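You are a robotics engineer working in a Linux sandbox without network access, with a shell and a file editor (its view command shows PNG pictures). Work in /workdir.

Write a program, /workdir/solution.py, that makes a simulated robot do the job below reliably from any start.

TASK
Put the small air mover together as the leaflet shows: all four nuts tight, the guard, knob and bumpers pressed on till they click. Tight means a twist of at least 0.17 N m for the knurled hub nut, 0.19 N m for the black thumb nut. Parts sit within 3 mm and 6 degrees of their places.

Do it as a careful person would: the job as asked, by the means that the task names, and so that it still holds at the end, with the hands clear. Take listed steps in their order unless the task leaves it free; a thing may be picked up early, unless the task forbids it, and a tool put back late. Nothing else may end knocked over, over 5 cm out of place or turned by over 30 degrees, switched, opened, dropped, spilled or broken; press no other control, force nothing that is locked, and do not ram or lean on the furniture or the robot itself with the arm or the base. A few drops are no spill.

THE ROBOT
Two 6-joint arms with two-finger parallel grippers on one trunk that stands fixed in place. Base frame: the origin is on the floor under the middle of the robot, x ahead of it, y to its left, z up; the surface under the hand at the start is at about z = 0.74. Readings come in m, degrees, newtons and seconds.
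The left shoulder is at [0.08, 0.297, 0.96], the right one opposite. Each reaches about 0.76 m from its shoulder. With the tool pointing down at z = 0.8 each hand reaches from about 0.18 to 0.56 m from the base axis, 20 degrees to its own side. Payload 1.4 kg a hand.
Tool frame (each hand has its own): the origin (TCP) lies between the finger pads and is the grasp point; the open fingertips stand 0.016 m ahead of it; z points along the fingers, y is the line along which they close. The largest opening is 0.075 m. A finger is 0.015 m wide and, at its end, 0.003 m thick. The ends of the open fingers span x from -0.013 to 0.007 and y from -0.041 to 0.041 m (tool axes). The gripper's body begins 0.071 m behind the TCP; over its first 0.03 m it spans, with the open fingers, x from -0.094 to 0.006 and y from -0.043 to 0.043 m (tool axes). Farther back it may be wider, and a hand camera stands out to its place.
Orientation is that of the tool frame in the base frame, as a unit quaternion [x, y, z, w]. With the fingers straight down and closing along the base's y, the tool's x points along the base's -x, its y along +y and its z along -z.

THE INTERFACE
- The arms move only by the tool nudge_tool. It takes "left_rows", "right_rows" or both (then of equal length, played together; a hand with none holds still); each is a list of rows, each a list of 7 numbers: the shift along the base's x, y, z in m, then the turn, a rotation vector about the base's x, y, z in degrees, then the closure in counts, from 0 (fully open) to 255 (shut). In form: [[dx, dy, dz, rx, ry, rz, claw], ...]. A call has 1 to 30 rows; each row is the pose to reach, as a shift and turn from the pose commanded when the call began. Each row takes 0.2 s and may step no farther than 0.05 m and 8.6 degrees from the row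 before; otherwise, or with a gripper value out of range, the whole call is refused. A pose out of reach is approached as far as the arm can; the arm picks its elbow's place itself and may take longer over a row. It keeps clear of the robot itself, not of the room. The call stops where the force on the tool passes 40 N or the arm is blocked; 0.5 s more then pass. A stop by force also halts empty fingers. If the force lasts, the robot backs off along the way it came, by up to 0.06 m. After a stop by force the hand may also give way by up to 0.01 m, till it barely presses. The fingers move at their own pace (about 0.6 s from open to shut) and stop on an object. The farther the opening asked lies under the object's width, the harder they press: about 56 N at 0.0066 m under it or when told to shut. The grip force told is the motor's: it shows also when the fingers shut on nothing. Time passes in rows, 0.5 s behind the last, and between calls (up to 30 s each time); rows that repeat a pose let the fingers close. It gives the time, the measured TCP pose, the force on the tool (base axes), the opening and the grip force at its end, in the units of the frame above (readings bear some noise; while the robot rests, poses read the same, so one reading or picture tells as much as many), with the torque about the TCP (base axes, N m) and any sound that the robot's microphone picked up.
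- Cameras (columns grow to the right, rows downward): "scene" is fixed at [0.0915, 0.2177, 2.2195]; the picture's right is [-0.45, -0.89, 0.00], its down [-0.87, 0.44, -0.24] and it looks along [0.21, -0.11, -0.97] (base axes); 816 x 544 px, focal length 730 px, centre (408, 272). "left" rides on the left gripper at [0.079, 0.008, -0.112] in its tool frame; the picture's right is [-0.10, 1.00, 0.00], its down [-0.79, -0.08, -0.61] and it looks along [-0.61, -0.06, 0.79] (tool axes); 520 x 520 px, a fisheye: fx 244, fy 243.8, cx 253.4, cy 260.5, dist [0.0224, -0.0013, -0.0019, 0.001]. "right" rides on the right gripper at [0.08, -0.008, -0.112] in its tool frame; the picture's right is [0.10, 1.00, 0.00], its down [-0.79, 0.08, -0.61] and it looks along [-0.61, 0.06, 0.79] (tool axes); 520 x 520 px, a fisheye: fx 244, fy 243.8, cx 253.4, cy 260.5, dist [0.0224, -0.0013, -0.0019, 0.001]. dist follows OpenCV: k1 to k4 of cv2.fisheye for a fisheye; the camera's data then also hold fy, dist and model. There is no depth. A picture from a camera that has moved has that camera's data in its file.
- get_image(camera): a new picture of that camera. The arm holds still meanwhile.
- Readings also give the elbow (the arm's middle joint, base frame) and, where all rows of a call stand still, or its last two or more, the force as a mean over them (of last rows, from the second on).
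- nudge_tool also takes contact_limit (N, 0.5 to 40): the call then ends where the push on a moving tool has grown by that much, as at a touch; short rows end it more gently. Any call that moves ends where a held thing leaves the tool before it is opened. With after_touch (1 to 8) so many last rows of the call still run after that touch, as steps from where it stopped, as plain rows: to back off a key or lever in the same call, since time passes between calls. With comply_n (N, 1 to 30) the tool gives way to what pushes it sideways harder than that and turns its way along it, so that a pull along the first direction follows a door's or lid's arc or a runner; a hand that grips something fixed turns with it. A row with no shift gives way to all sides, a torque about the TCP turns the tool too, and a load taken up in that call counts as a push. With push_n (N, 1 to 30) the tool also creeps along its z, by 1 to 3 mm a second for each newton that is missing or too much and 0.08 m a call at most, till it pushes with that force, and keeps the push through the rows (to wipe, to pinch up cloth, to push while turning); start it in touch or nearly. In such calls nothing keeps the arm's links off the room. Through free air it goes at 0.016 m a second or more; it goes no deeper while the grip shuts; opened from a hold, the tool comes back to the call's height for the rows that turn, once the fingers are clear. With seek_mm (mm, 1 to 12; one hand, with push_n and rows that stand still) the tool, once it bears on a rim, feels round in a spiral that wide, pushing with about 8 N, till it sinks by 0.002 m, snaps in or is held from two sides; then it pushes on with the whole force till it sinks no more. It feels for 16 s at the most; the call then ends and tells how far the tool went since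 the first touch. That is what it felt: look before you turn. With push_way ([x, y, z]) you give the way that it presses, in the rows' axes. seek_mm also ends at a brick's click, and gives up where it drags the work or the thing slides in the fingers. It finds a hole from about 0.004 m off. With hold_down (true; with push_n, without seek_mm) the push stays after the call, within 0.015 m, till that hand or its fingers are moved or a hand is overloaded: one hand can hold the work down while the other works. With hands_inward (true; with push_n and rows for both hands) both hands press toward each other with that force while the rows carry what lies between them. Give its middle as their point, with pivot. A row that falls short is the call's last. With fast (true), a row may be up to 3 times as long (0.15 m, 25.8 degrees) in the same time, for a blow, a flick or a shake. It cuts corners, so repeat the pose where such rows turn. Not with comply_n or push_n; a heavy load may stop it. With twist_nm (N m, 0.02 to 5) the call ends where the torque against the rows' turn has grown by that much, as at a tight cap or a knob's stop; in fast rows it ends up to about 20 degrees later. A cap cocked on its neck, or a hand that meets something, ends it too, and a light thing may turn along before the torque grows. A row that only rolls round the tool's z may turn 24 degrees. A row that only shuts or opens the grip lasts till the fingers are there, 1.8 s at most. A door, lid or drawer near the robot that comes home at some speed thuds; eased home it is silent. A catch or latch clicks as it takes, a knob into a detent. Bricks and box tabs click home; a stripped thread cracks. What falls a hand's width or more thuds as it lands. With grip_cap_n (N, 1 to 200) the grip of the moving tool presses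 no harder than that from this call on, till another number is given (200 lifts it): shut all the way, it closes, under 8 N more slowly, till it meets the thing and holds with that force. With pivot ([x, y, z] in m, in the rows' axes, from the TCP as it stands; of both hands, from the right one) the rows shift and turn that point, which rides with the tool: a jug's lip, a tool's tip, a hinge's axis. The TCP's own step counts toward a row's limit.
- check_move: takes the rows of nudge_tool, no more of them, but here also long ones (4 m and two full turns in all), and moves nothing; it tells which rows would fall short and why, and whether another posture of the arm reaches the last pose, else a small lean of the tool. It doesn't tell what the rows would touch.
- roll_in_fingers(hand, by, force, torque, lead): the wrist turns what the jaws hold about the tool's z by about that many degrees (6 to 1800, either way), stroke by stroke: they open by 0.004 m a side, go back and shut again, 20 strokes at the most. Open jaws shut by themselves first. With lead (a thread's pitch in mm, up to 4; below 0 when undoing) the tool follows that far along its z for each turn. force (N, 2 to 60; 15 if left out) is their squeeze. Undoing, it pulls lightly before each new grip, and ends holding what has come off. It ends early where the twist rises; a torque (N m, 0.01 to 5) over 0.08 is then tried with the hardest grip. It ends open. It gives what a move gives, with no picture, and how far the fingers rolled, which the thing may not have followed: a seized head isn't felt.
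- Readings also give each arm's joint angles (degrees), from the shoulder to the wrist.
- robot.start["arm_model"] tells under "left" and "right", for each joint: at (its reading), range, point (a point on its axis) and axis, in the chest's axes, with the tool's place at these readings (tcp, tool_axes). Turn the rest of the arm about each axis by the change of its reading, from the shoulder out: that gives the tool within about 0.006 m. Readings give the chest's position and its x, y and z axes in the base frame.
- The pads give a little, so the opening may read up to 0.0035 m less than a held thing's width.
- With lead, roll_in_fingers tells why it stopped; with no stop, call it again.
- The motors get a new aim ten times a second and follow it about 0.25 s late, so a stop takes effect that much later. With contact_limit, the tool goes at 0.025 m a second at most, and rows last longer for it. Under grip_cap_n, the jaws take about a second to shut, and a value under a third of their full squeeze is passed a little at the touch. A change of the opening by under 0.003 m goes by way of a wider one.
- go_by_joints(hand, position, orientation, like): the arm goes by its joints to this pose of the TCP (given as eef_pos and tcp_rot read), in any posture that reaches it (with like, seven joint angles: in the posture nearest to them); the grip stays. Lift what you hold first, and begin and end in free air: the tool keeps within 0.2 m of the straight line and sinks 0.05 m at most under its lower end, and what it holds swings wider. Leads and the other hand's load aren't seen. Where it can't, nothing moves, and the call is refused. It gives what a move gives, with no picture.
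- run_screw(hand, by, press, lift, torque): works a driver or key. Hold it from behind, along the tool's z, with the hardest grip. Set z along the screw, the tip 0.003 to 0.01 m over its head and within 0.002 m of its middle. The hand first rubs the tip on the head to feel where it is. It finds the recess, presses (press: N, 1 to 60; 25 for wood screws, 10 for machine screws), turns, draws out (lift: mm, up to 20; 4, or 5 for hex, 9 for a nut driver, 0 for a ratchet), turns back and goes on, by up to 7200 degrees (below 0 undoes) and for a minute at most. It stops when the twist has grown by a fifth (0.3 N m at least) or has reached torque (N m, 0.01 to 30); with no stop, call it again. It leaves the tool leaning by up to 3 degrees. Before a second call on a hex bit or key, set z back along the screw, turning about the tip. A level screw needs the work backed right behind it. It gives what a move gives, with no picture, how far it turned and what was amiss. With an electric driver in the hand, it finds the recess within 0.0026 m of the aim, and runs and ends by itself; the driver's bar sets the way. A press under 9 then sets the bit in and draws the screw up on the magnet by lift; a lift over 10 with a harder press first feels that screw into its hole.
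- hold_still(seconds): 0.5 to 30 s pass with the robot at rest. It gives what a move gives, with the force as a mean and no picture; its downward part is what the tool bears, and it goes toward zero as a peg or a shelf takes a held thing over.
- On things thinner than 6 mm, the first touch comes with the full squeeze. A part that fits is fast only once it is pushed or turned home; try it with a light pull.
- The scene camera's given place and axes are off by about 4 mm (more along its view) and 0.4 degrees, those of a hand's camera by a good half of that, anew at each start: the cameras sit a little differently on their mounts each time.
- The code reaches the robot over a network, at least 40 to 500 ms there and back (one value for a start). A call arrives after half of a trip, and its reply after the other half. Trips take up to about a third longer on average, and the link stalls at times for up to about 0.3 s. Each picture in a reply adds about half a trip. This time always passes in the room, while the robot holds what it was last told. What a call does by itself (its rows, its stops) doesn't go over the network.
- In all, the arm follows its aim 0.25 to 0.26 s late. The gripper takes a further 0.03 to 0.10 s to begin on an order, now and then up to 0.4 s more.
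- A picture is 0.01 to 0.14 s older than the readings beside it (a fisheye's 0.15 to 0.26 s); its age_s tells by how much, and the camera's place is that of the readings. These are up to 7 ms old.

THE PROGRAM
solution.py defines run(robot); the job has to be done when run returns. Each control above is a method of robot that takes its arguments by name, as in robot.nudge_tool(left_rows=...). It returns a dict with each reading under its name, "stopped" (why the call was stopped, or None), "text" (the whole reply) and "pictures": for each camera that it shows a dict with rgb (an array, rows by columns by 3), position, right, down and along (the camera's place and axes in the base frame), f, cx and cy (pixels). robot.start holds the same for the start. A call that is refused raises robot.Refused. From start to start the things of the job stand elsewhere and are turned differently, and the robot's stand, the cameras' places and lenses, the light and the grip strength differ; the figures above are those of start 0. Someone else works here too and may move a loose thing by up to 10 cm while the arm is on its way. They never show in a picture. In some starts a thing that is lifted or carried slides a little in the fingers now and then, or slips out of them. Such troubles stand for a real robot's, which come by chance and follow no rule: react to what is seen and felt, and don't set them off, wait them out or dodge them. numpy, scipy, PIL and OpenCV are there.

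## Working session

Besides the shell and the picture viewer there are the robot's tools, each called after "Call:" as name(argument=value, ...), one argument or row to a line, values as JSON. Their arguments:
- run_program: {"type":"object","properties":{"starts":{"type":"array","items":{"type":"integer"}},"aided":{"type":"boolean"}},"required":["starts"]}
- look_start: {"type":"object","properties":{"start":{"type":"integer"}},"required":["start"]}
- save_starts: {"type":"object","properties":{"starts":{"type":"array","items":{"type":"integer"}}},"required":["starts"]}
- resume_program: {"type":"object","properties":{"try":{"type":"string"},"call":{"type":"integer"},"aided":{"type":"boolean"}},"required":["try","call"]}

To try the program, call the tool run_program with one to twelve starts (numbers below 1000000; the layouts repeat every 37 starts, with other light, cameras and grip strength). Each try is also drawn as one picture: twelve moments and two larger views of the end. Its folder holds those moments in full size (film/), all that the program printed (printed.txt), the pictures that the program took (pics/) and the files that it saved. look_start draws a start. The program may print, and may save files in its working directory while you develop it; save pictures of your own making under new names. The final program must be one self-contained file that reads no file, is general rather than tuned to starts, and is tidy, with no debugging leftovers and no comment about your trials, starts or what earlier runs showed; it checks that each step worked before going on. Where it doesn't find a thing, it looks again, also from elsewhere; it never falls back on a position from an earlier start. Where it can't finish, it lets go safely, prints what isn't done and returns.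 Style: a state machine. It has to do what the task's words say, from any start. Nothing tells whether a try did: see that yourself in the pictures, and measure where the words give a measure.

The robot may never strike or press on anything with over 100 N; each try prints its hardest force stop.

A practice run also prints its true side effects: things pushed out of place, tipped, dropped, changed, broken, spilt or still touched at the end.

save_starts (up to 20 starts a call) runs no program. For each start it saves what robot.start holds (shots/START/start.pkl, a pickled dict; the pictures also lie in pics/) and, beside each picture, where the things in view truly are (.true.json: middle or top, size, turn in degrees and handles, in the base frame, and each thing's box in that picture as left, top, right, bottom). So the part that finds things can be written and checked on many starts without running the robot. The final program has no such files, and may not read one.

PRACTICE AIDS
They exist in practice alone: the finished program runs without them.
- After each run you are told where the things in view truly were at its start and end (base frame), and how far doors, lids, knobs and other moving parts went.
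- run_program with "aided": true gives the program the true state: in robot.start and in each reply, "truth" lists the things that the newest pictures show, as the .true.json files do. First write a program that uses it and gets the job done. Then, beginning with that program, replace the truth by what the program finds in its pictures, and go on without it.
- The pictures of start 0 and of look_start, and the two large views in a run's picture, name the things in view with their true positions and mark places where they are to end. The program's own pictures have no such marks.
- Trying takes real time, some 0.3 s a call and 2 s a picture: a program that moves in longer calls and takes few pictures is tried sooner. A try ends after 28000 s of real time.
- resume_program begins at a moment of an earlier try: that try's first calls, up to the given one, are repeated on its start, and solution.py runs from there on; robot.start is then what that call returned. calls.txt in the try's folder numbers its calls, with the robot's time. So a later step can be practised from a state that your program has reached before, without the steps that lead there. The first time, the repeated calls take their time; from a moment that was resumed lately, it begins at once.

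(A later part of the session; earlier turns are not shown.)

```bash
cd /workdir; ls; wc -l src/*.py dev/*.py; cat src/a_base.py src/b_shapes.py
```

```text
dev
pics
runs
shots
solution.py
src
src_v1
start0
tmp
v
   141 src/a_base.py
   233 src/b_shapes.py
   248 src/c_vision.py
   158 src/d_arm.py
   122 src/e_find.py
   168 src/f_world.py
   117 src/g_hand.py
    79 dev/ba.py
     3 dev/build.py
  1185 dev/core.py
   956 dev/core_v1.py
    13 dev/dbg.py
    32 dev/det.py
    71 dev/exp.py
   100 dev/harness.py
    19 dev/kin0.py
   104 dev/lib.py
    37 dev/maps.py
    56 dev/models.py
     7 dev/mont.py
    34 dev/ortho.py
     5 dev/raw.py
    18 dev/reach.py
    14 dev/sheet.py
     7 dev/st.py
    10 dev/t1.py
     8 dev/t10.py
    21 dev/t11.py
    11 dev/t2.py
     7 dev/t3.py
    19 dev/t4.py
    37 dev/t5.py
    11 dev/t6.py
    16 dev/t7.py
    31 dev/t8.py
    24 dev/t9.py
   186 dev/vis.py
  4308 total
"""Assembles the small air mover with two arms and their hand cameras.

Every part has a simple solid model. The models' edges are fitted to the hand cameras' pictures, and one
Kalman filter keeps the poses of the parts together with the errors of the arms and the camera mounts.
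A state machine works through the leaflet: find a part, pick it, line it up, set it in, fasten and check it.
Lengths are in metres and angles in radians, except in the part models (mm) and where degrees are named.
"""
import itertools
from dataclasses import dataclass

import cv2
import numpy as np
from scipy import ndimage
from scipy.spatial.transform import Rotation

MM = 1e-3
DEG = np.pi / 180
TABLE = 0.74
UP = np.array([0.0, 0.0, 1.0])


# ---------------------------------------------------------------- poses

def turn(vector):
    return cv2.Rodrigues(np.asarray(vector, float))[0]


def turn_of(matrix):
    return Rotation.from_matrix(matrix).as_rotvec()


def about(axis, angle):
    """Rotation matrices about the x, y or z axis (0, 1, 2)."""
    c, s = np.cos(angle), np.sin(angle)
    i, j = (axis + 1) % 3, (axis + 2) % 3
    R = np.zeros(np.shape(angle) + (3, 3))
    R[..., axis, axis] = 1
    R[..., i, i], R[..., i, j], R[..., j, i], R[..., j, j] = c, -s, s, c
    return R


def frame(R, p):
    T = np.zeros(np.broadcast_shapes(np.shape(R)[:-2], np.shape(p)[:-1]) + (4, 4))
    T[..., :3, :3], T[..., :3, 3], T[..., 3, 3] = R, p, 1
    return T


def upright(x, y, z, yaw=0.0):
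    return frame(about(2, yaw), [x, y, z])


def inverse(T):
    return np.linalg.inv(T)


def shifted(T, offset):
    return frame(T[..., :3, :3], T[..., :3, 3] + offset)


def carried(T, points):
    """Points given in the frame (or frames) T, in the outer frame."""
    return points @ np.swapaxes(T[..., :3, :3], -1, -2) + T[..., None, :3, 3]


def yaw_of(T):
    return np.arctan2(T[1, 0], T[0, 0])


def wrapped(angle, period=2 * np.pi):
    return (angle + period / 2) % period - period / 2


def norm(v):
    return np.linalg.norm(v, axis=-1)


def difference(A, B):
    """The shift and turn that take pose B to pose A."""
    return np.concatenate([A[..., :3, 3] - B[..., :3, 3], turn_of(A[..., :3, :3] @ B[:3, :3].T)], -1)


def nudged(T, step):
    return frame(turn(step[..., 3:]) @ T[:3, :3], T[:3, 3] + step[..., :3])


def lever(arm):
    """Takes a small shift and turn at one point to those at a point this far from it."""
    M = np.eye(6)
    M[:3, 3:] = np.cross(arm, np.eye(3))
    return M


def both(R):
    return np.kron(np.eye(2), R)


# ---------------------------------------------------------------- the arm's joints

DOWN = np.diag([-1.0, 1.0, -1.0])
WRIST = np.array([-0.044, 0.0, -0.1663])
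UPPER_ARM, FOREARM, FOREARM_RISE, WRIST_LINK = 0.264, 0.245, 0.06, 0.074
JOINT_LOW = np.array([-140, -80, 34, -84, -80, -114]) * DEG
JOINT_HIGH = np.array([140, 112, 165, 85, 80, 114]) * DEG


def pointing(heading, tilt):
    """The tool's orientation: jaws level, fingers leaning from straight down toward the heading."""
    return about(2, heading) @ about(1, -np.asarray(tilt)) @ DOWN


def tool_at(root, q):
    """The tool's pose for the joints: swing, shoulder, elbow, wrist pitch, wrist lean and roll."""
    swing, a, elbow, wrist, lean, roll = np.moveaxis(q, -1, 0)
    b = a + elbow - np.pi / 2
    c = b + wrist - np.pi / 2
    out = 0.02 + UPPER_ARM * np.sin(a) + FOREARM * np.cos(b) + FOREARM_RISE * np.sin(b) - WRIST_LINK * np.sin(c)
    high = UPPER_ARM * np.cos(a) - FOREARM * np.sin(b) + FOREARM_RISE * np.cos(b) - WRIST_LINK * np.cos(c)
    R = about(2, swing) @ about(1, c) @ about(0, lean) @ about(2, roll) @ DOWN
    return frame(R, root + np.stack([out * np.cos(swing), out * np.sin(swing), high], -1) - R @ WRIST)


def joints_for(root, T):
    """The joints for a tool pose; out of reach, the elbow comes out straight."""
    x, y, z = np.moveaxis(T[..., :3, 3] + T[..., :3, :3] @ WRIST - root, -1, 0)
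    swing = np.arctan2(y, x)
    M = about(2, -swing) @ T[..., :3, :3] @ DOWN
    pitch = np.arctan2(M[..., 0, 2], M[..., 2, 2])
    out = np.hypot(x, y) - 0.02 + WRIST_LINK * np.sin(pitch)
    high = z + WRIST_LINK * np.cos(pitch)
    fore = np.hypot(FOREARM, FOREARM_RISE)
    bend = np.arccos(np.clip((out ** 2 + high ** 2 - UPPER_ARM ** 2 - fore ** 2) / (2 * UPPER_ARM * fore), -1, 1))
    shoulder = np.arctan2(out, high) - np.arctan2(fore * np.sin(bend), UPPER_ARM + fore * np.cos(bend))
    elbow = bend + np.arctan2(FOREARM_RISE, FOREARM)
    return np.stack([swing, shoulder, elbow, pitch + np.pi - shoulder - elbow,
                     -np.arcsin(np.clip(M[..., 1, 2], -1, 1)), np.arctan2(M[..., 1, 0], M[..., 1, 1])], -1)


def joint_room(q):
    return np.minimum(q - JOINT_LOW, JOINT_HIGH - q).min(-1)


# ---------------------------------------------------------------- solid models

# Colours relative to the table top: the top face and the side face.
PAINT = {
    'orange': ((1.5, 0.8, 0.4), (1.0, 0.45, 0.16)),
    'black': ((0.45, 0.45, 0.47), (0.22, 0.22, 0.23)),
    'finger': ((0.3, 0.3, 0.3), (0.3, 0.3, 0.3)),
    'steel': ((1.25, 1.25, 1.25), (0.75, 0.75, 0.75)),
    'white': ((1.5, 1.48, 1.38), (0.95, 0.92, 0.85)),
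    'blue': ((0.35, 0.55, 1.1), (0.12, 0.25, 0.6)),
    'grey': ((0.86, 0.88, 0.94), (0.5, 0.51, 0.55)),
    'yellow': ((1.5, 1.3, 0.45), (1.0, 0.8, 0.15)),
    'brass': ((0.8, 0.6, 0.2), (0.7, 0.5, 0.15)),
    'green': ((0.4, 0.85, 0.6), (0.25, 0.58, 0.38)),
    'wood': ((1.15, 0.85, 0.52), (0.85, 0.58, 0.32)),
    'label': ((1.6, 1.6, 1.45), (1.6, 1.6, 1.45)),
}
FAR = 9.0


@dataclass
class Tube:
    """An upright cylinder, with or without a bore, or an arc of one (mm, degrees)."""
    paint: str
    centre: tuple
    radius: float
    z: tuple
    bore: float = 0.0
    arc: tuple = (0, 360)


@dataclass
class Block:
    """A box, turned about the z axis; with other spans at its top, a wedge (mm, degrees)."""
    paint: str
    x: tuple
    y: tuple
    z: tuple
    yaw: float = 0.0
    top: tuple = None

    def corners(self):
        spans = [(self.x, self.y), self.top or (self.x, self.y)]
        points = [[(x[i], y[j], z) for i, j in ((0, 0), (1, 0), (1, 1), (0, 1))] for (x, y), z in zip(spans, self.z)]
        return np.array(points) * MM @ about(2, self.yaw * DEG).T


class Shape:
    """Tubes and blocks that rays can be cast at, with points along their edges."""

    def __init__(self, pieces, step=4 * MM):
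        tubes = [p for p in pieces if isinstance(p, Tube)]
        blocks = [p for p in pieces if isinstance(p, Block)]
        self.tubes = np.array([[*t.centre, t.radius, *t.z, t.bore] for t in tubes]).reshape(-1, 6) * MM
        self.arcs = np.array([t.arc for t in tubes]).reshape(-1, 2) * DEG
        self.colours = np.array([[*PAINT[p.paint], PAINT[p.paint][1]] for p in tubes + blocks])
        self.colours[:len(tubes), 2][self.tubes[:, 5] < 20 * MM] *= 0.4
        points, tangents, flanks, planes = [], [], [], []

        def spread(length, least):
            n = max(least, int(length / step))
            return (np.arange(n) + 0.5) / max(n, 1)

        for k, ((x, y, radius, z0, z1, bore), (a0, a1)) in enumerate(zip(self.tubes, self.arcs)):
            for r, z in itertools.product([radius, bore] if bore else [radius], (z0, z1)):
                a = a0 + (a1 - a0) * spread(r * (a1 - a0), 24 if r > 8 * MM else 12)
                points.append(np.c_[x + r * np.cos(a), y + r * np.sin(a), z + 0 * a])
                tangents.append(np.c_[-np.sin(a), np.cos(a), 0 * a])
            flanks += [(k, z0 + f * (z1 - z0), side) for f in spread(z1 - z0, 0) for side in (1, -1)]
        for block in blocks:
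            low, high = block.corners()
            low_next, high_next = np.roll(low, -1, 0), np.roll(high, -1, 0)
            for p, q in zip(np.r_[low, high, low], np.r_[low_next, high_next, high]):
                f = spread(norm(q - p), int(norm(q - p) > 2 * MM))[:, None]
                points.append(p + f * (q - p))
                tangents.append(np.tile((q - p) / norm(q - p), (len(f), 1)))
            normals = np.r_[[UP, -UP], np.cross(low_next - low, high - low)]
            planes.append(np.c_[normals, (normals * np.r_[high[:1], low[:1], low]).sum(1)])
        self.points, self.tangents = np.vstack(points), np.vstack(tangents)
        self.flanks = np.array(flanks).reshape(-1, 3)
        self.planes = np.array(planes).reshape(-1, 6, 4)
        self.low, self.high = self.points.min(0), self.points.max(0)
        self.middle = (self.low + self.high) / 2
        self.radius = norm(self.points - self.middle).max() + 2 * MM
        self.field = None

    def edges(self, eye):
        """Edge points and their tangents, with the outlines of the tubes as seen from the eye."""
        tubes = self.tubes[self.flanks[:, 0].astype(int)]
        d = eye[:2] - tubes[:, :2]
        a = np.arctan2(d[:, 1], d[:, 0]) + self.flanks[:, 2] * np.arccos(np.minimum(tubes[:, 2] / norm(d), 1))
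        outline = np.c_[tubes[:, :2] + tubes[:, 2:3] * np.c_[np.cos(a), np.sin(a)], self.flanks[:, 1]]
        return np.r_[self.points, outline], np.r_[self.tangents, np.tile(UP, (len(a), 1))]

    def cast(self, origins, rays):
        """The depth at which each ray meets the shape, and the colour there."""
        rays = np.where(np.abs(rays) < 1e-9, 1e-9, rays)
        dx, dy, dz = rays.T[..., None]
        x, y, radius, z0, z1, bore = self.tubes.T
        ox, oy, oz = origins[:, :1] - x, origins[:, 1:2] - y, origins[:, 2:]
        partial = self.arcs[:, 1] - self.arcs[:, 0] < 6.28
        a0, a1 = self.arcs[partial].T

        def hits(t, inside):
            if partial.any():
                a = np.arctan2((oy + t * dy)[:, partial], (ox + t * dx)[:, partial])
                inside[:, partial] &= (a - a0) % (2 * np.pi) < a1 - a0
            return np.where(inside & (t > 0), t, FAR)

        t = (np.where(dz < 0, z1, z0) - oz) / dz
        r2 = (ox + t * dx) ** 2 + (oy + t * dy) ** 2
        ends = hits(t, (r2 < radius ** 2) & (r2 >= bore ** 2))
        A, B, walls = dx * dx + dy * dy, ox * dx + oy * dy, []
        for r, sign in ((radius, -1), (bore, 1)):
            square = B * B - A * (ox * ox + oy * oy - r * r)
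            t = (sign * np.sqrt(np.maximum(square, 0)) - B) / A
            walls.append(hits(t, (square > 0) & (oz + t * dz > z0) & (oz + t * dz < z1)))
        normals = self.planes[..., :3].transpose(1, 2, 0)
        rate = rays @ normals + 1e-30
        t = (self.planes[..., 3].T[:, None] - origins @ normals) / rate
        entry = np.where(rate < 0, t, -FAR)
        first = entry.max(0)
        first = np.where((first > 0) & (first < np.where(rate > 0, t, FAR).min(0)), first, FAR)
        depths = np.hstack([ends, np.where(entry[0] == first, first, FAR), walls[0], first, walls[1]])
        best = depths.argmin(1)
        return depths[np.arange(len(rays)), best], self.colours[best % len(self.colours), best // len(self.colours)]

    def distance(self, points):
        """How far the points lie from the shape and from the space under it, up to 0.03 m."""
        cell, margin = 1.5 * MM, 30 * MM
        corner = self.low - [margin, margin, 0]
        if self.field is None:
            x, y, z = (np.arange(a, b + margin, cell) for a, b in zip(corner, self.high))
            origins = np.stack(np.meshgrid(x, y, [1.0], indexing='ij'), -1).reshape(-1, 3)
            heights = 1 - self.cast(origins, np.tile(-UP, (len(origins), 1)))[0].reshape(len(x), len(y))
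            self.field = (ndimage.distance_transform_edt(heights[..., None] < z) * cell - cell / 2).astype(np.float32)
        index = (points - corner) / cell
        index[:, 2] = np.maximum(index[:, 2], 0)
        near = ((index >= 0) & (index <= np.array(self.field.shape) - 1)).all(1)
        result = np.full(len(points), margin)
        result[near] = np.minimum(ndimage.map_coordinates(self.field, index[near].T, order=1), margin)
        return result


def polar(radius, degrees):
    return radius * np.cos(degrees * DEG), radius * np.sin(degrees * DEG)


# The shells' frames: the origin under the middle of the round wall, x toward the snout.
O = (0, 0)
PINS = [polar(42, a) for a in (90, 210, 330)]
POSTS = [polar(102, a) for a in (-5, 130, 250)]
PEGS = [polar(73, a) for a in (70, 190, 310)]
KNOB_SHAFT, SOCKET, SLOT = (70, -116), (22, -116), (126.1, 54)


def shell_walls(height):
    return [Tube('orange', O, 90, (0, height), 86, (90, 374)),
            Block('orange', (0, 134.8), (86, 90), (0, height)),
            Block('orange', (83.2, 134.8), (18, 22), (0, height))]


SHAPES = {
    'lower': Shape(
        shell_walls(42.2)
        + [Tube('orange', O, 89, (0, 5)), Block('orange', (0, 134.8), (19, 89), (0, 5)),
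           Block('orange', (9.5, 79.7), (-95.7, -40), (0, 5))]
        + [Block('orange', x, y, (0, 42.2)) for x in ((119, 123.2), (129, 133)) for y in ((21, 27.7), (80.3, 87))]
        + [Tube('orange', c, 3, (5, 29)) for c in PINS] + [Tube('steel', c, 3, (29, 31.2)) for c in PINS]
        + [Tube('orange', c, 7.7, (0, 86.2)) for c in POSTS] + [Tube('steel', c, 2.5, (86.2, 103.6)) for c in POSTS]
        + [Block('black', (2.7, 89.5), (-137.2, -94.7), (0, 14.2)),
           Block('black', (48.5, 91.6), (-137.4, -94.6), (14.2, 32)),
           Tube('black', KNOB_SHAFT, 2.5, (32, 43)), Tube('steel', KNOB_SHAFT, 2.5, (43, 44)),
           Tube('black', SOCKET, 17.8, (14.2, 32), 13.3)]),
    'upper': Shape(
        shell_walls(46.8)
        + [Tube('orange', O, 89, (43.8, 46.8), 50.7), Tube('orange', O, 55, (43.8, 60.7), 49.7),
           Block('orange', (55, 134.8), (19, 89), (43.8, 46.8)), Block('orange', (0, 56), (60, 89), (43.8, 46.8)),
           Block('label', (66.6, 129), (43.2, 69.8), (46.8, 47))]
        + [Tube('orange', c, 12.8, (43.7, 46.8), 3.5) for c in POSTS]
        + [Tube('orange', c, 3.7, (46.8, 55.3)) for c in PEGS]),
    'motor': Shape(
        [Tube('steel', O, 24.6, (0, 22.3)), Tube('steel', O, 7.6, (22.3, 27)), Tube('steel', O, 3.7, (27, 62.7))]
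        + [Tube('steel', c, 9.3, (0, 2), 4) for c in PINS]
        + [Block('steel', (20, 37), (-6.9, 6.9), (0, 2), a) for a in (90, 210, 330)]),
    'impeller': Shape([Tube('white', O, 66.4, (0, 27.8), 55.3), Tube('white', O, 65.4, (0, 3.2), 3.8),
                       Tube('white', O, 12.9, (3.2, 22.7), 3.8)]),
    'guard': Shape([Tube('black', O, 54.7, (0, 9.7)), Tube('black', O, 12.2, (9.7, 27))]),
    'mount': Shape([Tube('blue', O, 9.85, (0, 12.5), 3.8)]),
    'nut': Shape([Tube('black', O, 12.4, (3.7, 14.4), 2.8), Tube('black', O, 7.5, (0, 3.7), 2.8)]),
    'hub nut': Shape([Tube('brass', O, 11.4, (0, 13), 3.8)]),
    'bumper': Shape([Tube('grey', O, 10, (0, 16.2))]),
    'knob': Shape([Tube('yellow', O, 13.3, (0, 16.7))]),
    'capacitor': Shape([Tube('green', O, 12.5, (0, 45.7)), Tube('steel', O, 10.2, (45.7, 45.8))]),
    'grille': Shape([Block('black', (-2.2, 2.2), (-28.8, 28.8), (0, 78)),
                     Block('black', (-2.2, 2.2), (-31.2, 31.2), (0, 36.2))]),
    'stand': Shape([Block('wood', (-17.8, 17.8), (-21.9, 21.9), (0, 5)),
                    Block('wood', (-11.5, -3), (-21.9, 21.9), (5, 21)),
                    Block('wood', (3, 11.5), (-21.9, 21.9), (5, 21))]),
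}

# A finger's sections in the tool's frame: z, the x of its back edge, its thickness.
FINGER = [(-68, -95, 24.4), (-53, -90, 24.2), (-11.5, -29, 7.0), (16, -7, 2.9)]


def gripper_shape(gap):
    """The fingers at this opening and the body behind them."""
    pieces = [Block('finger', (-94, 9), (-60, 60), (-100, -68))]
    for side, ((z0, x0, t0), (z1, x1, t1)) in itertools.product((1, -1), zip(FINGER, FINGER[1:])):
        y0, y1 = (sorted([side * gap / MM / 2, side * (gap / MM / 2 + t)]) for t in (t0, t1))
        pieces.append(Block('finger', (x0, 7), y0, (z0, z1), top=((x1, 7), y1)))
    shape = Shape(pieces)
    x, y, z = shape.points.T
    slanted = (x > 6.9 * MM) & (np.abs(y) > gap / 2 + 2 * MM) & (z > -62 * MM) & (np.abs(shape.tangents[:, 2]) > 0.5)
    shape.points, shape.tangents = shape.points[slanted], shape.tangents[slanted]
    return shape


def gripper_points(gap):
    """Points on the outside of the hand, in the tool's frame."""
    z, back, thickness = np.array(FINGER).T
    points = []
    for level in (16, 12, 8, 3, -3, -10, -17, -25, -34, -43, -53, -66):
        x0, t = np.interp(level, z, back), np.interp(level, z, thickness)
        for x in np.linspace(7, x0, 3 + int((7 - x0) / 15)):
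            points += [(x, side * (gap / MM / 2 + y), level) for side in (1, -1) for y in (0, t)]
    points += itertools.product(np.linspace(-94, 9, 6), np.linspace(-60, 60, 7), [-70])
    points += itertools.product((74, 96), (-19, 0, 19), (-108, -130))
    points += itertools.product((20, 40, 58), [0], [-114])
    points += itertools.product((-80, -110, -140), (-32, 0, 32), (-130, -190))
    return np.array(points) * MM
```

```bash
cd /workdir; cat src/c_vision.py src/d_arm.py
```

```text
# ---------------------------------------------------------------- pictures

class Picture:
    """A fisheye picture, with its colours taken relative to the table top."""

    def __init__(self, data):
        self.focal = np.array([data['f'], data['fy']])
        self.centre = np.array([data['cx'], data['cy']])
        self.bend = np.r_[np.array(data['dist'])[::-1], 1]
        u, _, v = np.linalg.svd(np.array([data['right'], data['down'], data['along']]).T)
        self.told = frame(u @ v, data['position'])
        self.rgb = data['rgb'].astype(np.float32)
        height, width = self.rgb.shape[:2]
        self.valid = cv2.circle(np.zeros((height, width), np.uint8), (width // 2, height // 2), 275, 1, -1)
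        self.valid[:3] = self.valid[-3:] = self.valid[:, :3] = self.valid[:, -3:] = 0
        self.pose, self.colour, self.mask = None, None, None

    def project(self, points):
        local = (points - self.pose[:3, 3]) @ self.pose[:3, :3]
        r = norm(local[..., :2]) + 1e-12
        angle = np.arctan2(r, local[..., 2])
        return self.centre + self.focal * local[..., :2] * (angle * np.polyval(self.bend, angle ** 2) / r)[..., None]

    def rays(self, pixels):
        flat = (pixels - self.centre) / self.focal
        angle = r = norm(flat) + 1e-12
        for _ in range(4):
            angle = r / np.polyval(self.bend, angle ** 2)
        return np.c_[flat * (np.sin(angle) / r)[:, None], np.cos(angle)] @ self.pose[:3, :3].T

    def sample(self, image, pixels):
        grid = pixels.astype(np.float32).reshape(len(pixels), -1, 2)
        values = cv2.remap(image, grid, None, cv2.INTER_LINEAR)
        return values.reshape(pixels.shape[:-1] + image.shape[2:])

    def cast(self, bodies, rays):
        """For each ray the depth, the index of the body met (-1: the table) and its colour."""
        eye = self.pose[:3, 3]
        depth = np.minimum((TABLE - eye[2]) / np.minimum(rays[:, 2], -1e-3), FAR - 1)
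        who, colour = np.full(len(rays), -1), np.ones((len(rays), 3))
        for k, body in enumerate(bodies):
            T = body.pose
            origin, local = (eye - T[:3, 3]) @ T[:3, :3], rays @ T[:3, :3]
            to_middle = body.shape.middle - origin
            near = np.flatnonzero(to_middle @ to_middle - np.maximum(local @ to_middle, 0) ** 2 < body.shape.radius ** 2)
            if len(near):
                t, paint = body.shape.cast(origin[None], local[near])
                first = t < depth[near]
                depth[near[first]], who[near[first]], colour[near[first]] = t[first], k, paint[first]
        return depth, who, colour

    def uncovered(self, bodies):
        """A quarter-size mask of the pixels that none of these bodies covers."""
        key = [id(b) for b in bodies]
        if self.mask is None or self.mask[0] != key:
            mask = self.valid[::4, ::4].copy()
            mask[rows, columns] = self.cast(bodies, self.rays(np.c_[columns, rows] * 4))[1] < 0
            self.mask = key, cv2.erode(mask, np.ones((3, 3)))
        return self.mask[1]

    def balance(self, bodies, fallback):
        """Finds the table's colour among the pixels that should show bare table, and returns it."""
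        pixels = np.argwhere(self.valid[::8, ::8])[:, ::-1] * 8
        rays = self.rays(pixels)
        depth, who, _ = self.cast(bodies, rays)
        x, y, _ = (self.pose[:3, 3] + rays * depth[:, None]).T
        seen = self.rgb[pixels[:, 1], pixels[:, 0]][(who < 0) & (x > 0.36) & (x < 0.68) & (np.abs(y) < 0.55)]
        grey = fallback
        if len(seen) > 60:
            logs = np.log(seen + 4)
            marks = np.c_[(logs - logs.mean(1, keepdims=True)) / 0.03, logs.mean(1) / 0.25]
            alike = norm(marks[::4, None] - marks) < 1
            grey = np.median(seen[alike[alike.sum(1).argmax()]], 0)
        self.colour = (self.rgb / grey).astype(np.float32)
        return grey

    def edges(self, body, bodies):
        """The body's edge points that should show, their pixels and normals, and the colour step across them."""
        T, eye = body.pose, self.pose[:3, 3]
        points, tangents = body.shape.edges((eye - T[:3, 3]) @ T[:3, :3])
        points, tangents = carried(T, points), tangents @ T[:3, :3].T
        pixels = self.project(points)
        keep = self.sample(self.valid, pixels) > 0
        points, tangents, pixels = points[keep], tangents[keep], pixels[keep]
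        along = (self.project(points + 1e-4 * tangents) - pixels) / 1e-4
        normals = along[:, ::-1] * [-1, 1] / (norm(along)[:, None] + 1e-12)
        probes = np.vstack([pixels + k * normals for k in (0.15, -0.15, 1, -1)])
        depth, _, colour = self.cast(bodies, self.rays(probes))
        depth, colour, distance = depth.reshape(4, -1), colour.reshape(4, -1, 3), norm(points - eye)
        step = colour[2] - colour[3]
        keep = ((depth[:2].min(0) > distance - 4 * MM) & (depth[:2].max(0) > distance - 0.8 * MM)
                & (np.abs(step).max(1) > 0.15) & (np.abs(step - colour[0] + colour[1]).max(1) < 0.05)
                & (norm(along) * distance / self.focal[0] > 0.25))
        return points[keep], pixels[keep], normals[keep], step[keep]

    def peaks(self, pixels, normals, step, reach):
        """Where along each normal the picture has a colour step like the expected one, and how clearly."""
        offsets = np.arange(-reach - 1, reach + 1.01, 0.5)
        wanted = step - 0.8 * step.mean(1, keepdims=True)
        line = pixels[:, None] + offsets[:, None] * normals[:, None]
        beside = normals[:, None, ::-1] * [0.8, -0.8]
        colours = sum(self.sample(self.colour, line + k * beside) for k in (-1, 0, 1)) / 3
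        slope = np.einsum('nsc,nc->ns', colours[:, 2:] - colours[:, :-2], wanted) / (step * wanted).sum(1)[:, None]
        slope *= self.sample(self.valid, line[:, 1:-1])
        left, middle, right = slope[:, :-2], slope[:, 1:-1], slope[:, 2:]
        top = (middle >= left) & (middle > right) & (middle > 0.05)
        where = offsets[2:-2] + top * 0.25 * (left - right) / np.where(top, left - 2 * middle + right, -1)
        return where, top * np.minimum(middle / 0.2, 1)

    def slopes(self, points, pixels, normals, origin):
        """How far the pixels move along their normals for a shift and a turn (about the origin) of the points."""
        g = np.stack([((self.project(points + 1e-5 * e) - pixels) * normals).sum(1) / 1e-5 for e in np.eye(3)], 1)
        return np.c_[g, np.cross(points - origin, g)]


def matched(where, strength, expected, blur):
    """The peak that each edge point most likely belongs to, and the trust in that."""
    weight = strength * np.exp(-0.5 * ((where - expected[:, None]) / blur) ** 2)
    total = weight.sum(1)
    return (weight * where).sum(1) / (total + 1e-9), total / (total + 0.15)


# ---------------------------------------------------------------- what is believed about the world

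def spread(shift, turns):
    """A covariance from the deviations of a shift (mm) and a turn (degrees)."""
    return np.diag(np.r_[np.broadcast_to(shift, 3) * MM, np.broadcast_to(turns, 3) * DEG] ** 2)


class Body:
    """A part, a camera or the fingers: placed relative to a parent (or the room), with six error states."""

    def __init__(self, kind, shape, parent, local):
        self.kind, self.shape, self.parent, self.local = kind, shape, parent, local
        self.slot, self.seen = None, False
        self.match, self.shown = 0.0, 0

    @property
    def pose(self):
        return self.local if self.parent is None else self.parent.pose @ self.local

    @property
    def place(self):
        return self.pose[:3, 3]

    @property
    def root(self):
        """The thing on the table, or in a hand, that this one sits on."""
        return self.parent.root if isinstance(self.parent, Body) else self

    def sensitivity(self):
        return np.eye(6) if self.parent is None else both(self.parent.pose[:3, :3])

    def correct(self, step):
        self.local = nudged(self.local, step)


class Belief:
    """A Kalman filter over the error states of the arms and all bodies, updated by fitting edges."""

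    WIDE = ((16, (8, 6, 4, 3)), (8, (3, 2, 1.5)), (4, (1.5, 1, 0.8)), (3, (0.8, 0.8)))
    NARROW = ((7, (3, 2, 1.5)), (3, (1.2, 0.8, 0.8)))
    MODEL_ERROR = spread(0.25, 0.2)

    def __init__(self):
        self.nodes, self.P = [], np.zeros((0, 0))

    def add(self, node, covariance):
        n, k = len(self.P), len(covariance)
        node.slot = slice(n, n + k)
        self.P = np.pad(self.P, (0, k))
        self.P[node.slot, node.slot] = covariance
        self.nodes.append(node)
        return node

    def reset(self, body, parent, pose, covariance):
        body.parent, body.local = parent, pose if parent is None else inverse(parent.pose) @ pose
        self.P[body.slot] = self.P[:, body.slot] = 0
        self.P[body.slot, body.slot] = covariance

    def saved(self):
        return self.P.copy(), [dict(vars(node)) for node in self.nodes]

    def restore(self, saved):
        self.P = saved[0].copy()
        for node, values in zip(self.nodes, saved[1]):
            vars(node).update(values)

    def loosen(self, body, covariance):
        self.P[body.slot, body.slot] += covariance

    def motion(self, node, point):
        """How the node shifts at that point, and turns, with each error state."""
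        H = np.zeros((6, len(self.P)))
        while node is not None:
            H[:, node.slot] += lever(point - node.pose[:3, 3]) @ node.sensitivity()
            node = node.parent
        return H

    def correct(self, step):
        for node in self.nodes:
            if step[node.slot].any():
                node.correct(step[node.slot])

    def fit(self, picture, camera, subjects, bodies, schedule, hopeless=0.0):
        """Moves all estimates so that the subjects' edges meet the picture's; all bodies may hide them."""
        done, P = np.zeros(len(self.P)), self.P
        for reach, blurs in schedule:
            picture.pose = camera.pose
            terms = []
            for body in subjects:
                points, pixels, normals, step = picture.edges(body, bodies)
                body.shown = len(points) if len(points) >= 6 else 0
                if body.shown:
                    terms.append((body, picture.slopes(points, pixels, normals, body.place),
                                  *picture.peaks(pixels, normals, step, reach)))
            if not terms:
                break
            eye = self.motion(camera, camera.place)
            H = np.vstack([self.motion(b, b.place) - lever(b.place - camera.place) @ eye for b, *_ in terms])
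            S = H @ self.P @ H.T + np.kron(np.eye(len(terms)), self.MODEL_ERROR)
            here = H @ done
            move, information, pull = np.zeros(len(H)), np.zeros_like(S), np.zeros(len(H))
            for blur in np.repeat(blurs, 3):
                for k, (body, J, where, strength) in enumerate(terms):
                    own = slice(6 * k, 6 * k + 6)
                    found, trust = matched(where, strength, J @ move[own], blur)
                    weighted = J.T * trust / (2 * blur * blur)
                    information[own, own], pull[own], body.match = weighted @ J, weighted @ found, trust.mean()
                gain = inverse(np.eye(len(S)) + information @ S)
                force = gain @ (pull + information @ here)
                move = S @ force - here
            total = self.P @ H.T @ force
            self.correct(total - done)
            done, P = total, self.P - self.P @ H.T @ gain @ information @ H @ self.P
            if joint_match(subjects)[0] < hopeless:
                break
        picture.pose = camera.pose
        self.P = (P + P.T) / 2


def joint_match(bodies):
    """The share of these bodies' edge points that the last fit found, and their number."""
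    shown = sum(b.shown for b in bodies)
    return sum(b.match * b.shown for b in bodies) / max(shown, 1), shown


# ---------------------------------------------------------------- the arms

class Trouble(Exception):
    """A step did not work out; the message says how."""


class Arm:
    """One arm: its readings, the correction from them to the true pose, and its moves.

    Error states: six joint offsets, three sags, a shift of the whole arm, and a drift that changes as it moves.
    """

    DRIFT = spread(0.9, 0.22)
    LAG = np.array([0.1, 0.4, 0.3, 0.65, 0.55, 0.65]) * DEG
    OPENING = 0.075

    def __init__(self, robot, belief, name):
        self.robot, self.belief, self.name = robot, belief, name
        self.side = 1 if name == 'left' else -1
        self.root = np.array([0.06, 0.3 * self.side, 0.96])
        self.parent, self.slot, self.held, self.reply = None, None, None, robot.start
        self.errors = np.zeros(18)
        self.read = self.aim = self.told_pose()
        self.pose, self.claw, self.grey = self.read, 0, np.full(3, 150.0)
        mixing = np.eye(18)
        mixing[9:12, :6] = -self.jacobian()[:3]
        sizes = np.r_[np.array([0.6, 0.9, 0.9, 3, 2, 1.5, 0.7, 0.7, 0.7]) * DEG, [6 * MM] * 3]
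        belief.add(self, mixing @ np.diag(np.r_[sizes ** 2, np.diag(self.DRIFT)]) @ mixing.T)
        self.mount = inverse(self.read) @ Picture(robot.start['pictures'][name]).told
        self.camera = belief.add(Body('camera', None, self, self.mount), spread(2.2, 0.3))
        self.fingers = belief.add(Body('fingers', None, self, np.eye(4)), spread(0.1, 0.05))

    def told(self, key):
        return np.array(self.reply[f'{self.name}_{key}'])

    def told_pose(self):
        return frame(Rotation.from_quat(self.told('tcp_rot')).as_matrix(), self.told('eef_pos'))

    @property
    def gap(self):
        return float(self.told('finger_gap'))

    @staticmethod
    def sag(q):
        """How the three sags enter the joints."""
        M = np.zeros(q.shape + (3,))
        total = np.cumsum(q[..., 1:4], -1)
        M[..., 1, 0], M[..., 2, 1], M[..., 3, 2] = np.moveaxis(np.sin(total), -1, 0)
        return M

    def offsets(self, q):
        return self.errors[:6] + self.sag(q) @ self.errors[6:9]

    def true_at(self, q):
        T = tool_at(self.root, q + self.offsets(q))
        return frame(turn(self.errors[15:]) @ T[..., :3, :3], T[..., :3, 3] + self.errors[9:12] + self.errors[12:15])

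    def joints(self, pose):
        """The joint readings at which the tool truly has this pose."""
        T = frame(turn(-self.errors[15:]) @ pose[..., :3, :3], pose[..., :3, 3] - self.errors[9:12] - self.errors[12:15])
        q = joints_for(self.root, T)
        return q - self.offsets(q - self.offsets(q))

    def reading_for(self, pose):
        return tool_at(self.root, self.joints(pose))

    def jacobian(self):
        q = joints_for(self.root, self.read)
        q = q + self.offsets(q)
        return difference(tool_at(self.root, q + 1e-5 * np.eye(6)), tool_at(self.root, q)).T / 1e-5

    def sensitivity(self):
        J = self.jacobian()
        return np.hstack([J, J @ self.sag(joints_for(self.root, self.read)), np.eye(6, 3), np.eye(6)])

    def correct(self, step):
        self.errors = self.errors + step
        self.pose = self.true_at(joints_for(self.root, self.read))

    def update(self, read):
        """Takes a new reading; the farther the arm went, the less is known of its drift."""
        step = difference(read, self.read)
        kept = np.exp(-(norm(step[:3]) + 0.15 * norm(step[3:])) / 0.12)
        drift = slice(self.slot.start + 12, self.slot.stop)
        self.belief.P[drift] *= kept
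        self.belief.P[:, drift] *= kept
        self.belief.P[drift, drift] += (1 - kept ** 2) * self.DRIFT
        self.read = read
        self.correct(np.r_[np.zeros(12), (kept - 1) * self.errors[12:]])

    def call(self, control, **arguments):
        self.reply = getattr(self.robot, control)(**arguments)
        self.update(self.told_pose())
        return self.reply

    def picture(self, reply=None):
        picture = Picture((reply or self.robot.get_image(camera=self.name))['pictures'][self.name])
        self.update(picture.told @ inverse(self.mount))
        self.fingers.shape = gripper_shape(self.gap)
        picture.pose = self.camera.pose
        return picture

    def play(self, aims, rest=0, **options):
        """Runs through these commanded poses, one a row. Returns why it was stopped, if it was."""
        aims = list(aims) + [aims[-1]] * rest
        for first in range(0, len(aims), 30):
            part = np.array(aims[first:first + 30])
            rows = np.c_[difference(part, self.aim) / np.repeat([1, DEG], 3), np.full(len(part), self.claw)]
            reply = self.call('nudge_tool', **{f'{self.name}_rows': rows.tolist()}, **options)
            self.aim = self.read if reply['stopped'] or 'push_n' in options else part[-1]
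            if reply['stopped']:
                return reply['stopped']
        return None

    def relax(self):
        """In free air the joints trail their command by no more than their friction allows."""
        q = joints_for(self.root, self.read)
        self.aim = tool_at(self.root, q + np.clip(joints_for(self.root, self.aim) - q, -self.LAG, self.LAG))

    def paced(self, aims, speed):
        """Rows along these commanded poses, at most so many metres a row, eased at both ends."""
        aims = [self.aim] + list(aims)
        steps = np.array([difference(b, a) for a, b in zip(aims, aims[1:])])
        rows = np.maximum(norm(steps[:, :3]) / speed, norm(steps[:, 3:]) / min(7 * DEG, 4 * speed)) + 1e-6
        ends = np.r_[0, np.cumsum(rows)]
        count = int(np.ceil(ends[-1]))
        pace = np.ones(1) if ends[-1] < 0.5 else np.r_[0.5, np.ones(count - 1), 0.5]
        marks = np.interp(np.cumsum(pace) / pace.sum() * ends[-1], ends, np.arange(len(aims)))
        index = np.minimum(marks.astype(int), len(steps) - 1)
        return [nudged(aims[k], steps[k] * (mark - k)) for k, mark in zip(index, marks)]

    def move(self, *poses, speed=0.03, rest=0, **options):
        """Goes through these true poses in straight lines."""
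        return self.play(self.paced([self.reading_for(p) for p in poses], speed), rest, **options)

    def shift(self, offset, speed=0.02, rest=0, **options):
        return self.play(self.paced([shifted(self.aim, offset)], speed), rest, **options)

    def steer(self, pose, speed=0.008, rest=1, **options):
        """Makes up the shift that is missing to this true pose; small turns would only upset the wrist."""
        return self.shift(pose[:3, 3] - self.pose[:3, 3], speed, rest, **options)

    def open_to(self, gap):
        self.claw = int(np.clip(round(255 * (1 - gap / self.OPENING)), 0, 255))

    def grip(self, gap, **options):
        self.open_to(gap)
        self.play([self.aim], **options)

    def outline(self, gap=None):
        """Points on the hand and on what it holds, in the tool's frame."""
        points = gripper_points(max(self.gap, self.OPENING * (1 - self.claw / 255)) if gap is None else gap)
        if self.held is None:
            return points
        own = self.held.shape.points
        return np.r_[points, carried(self.held.local, own[::1 + len(own) // 300])]
```

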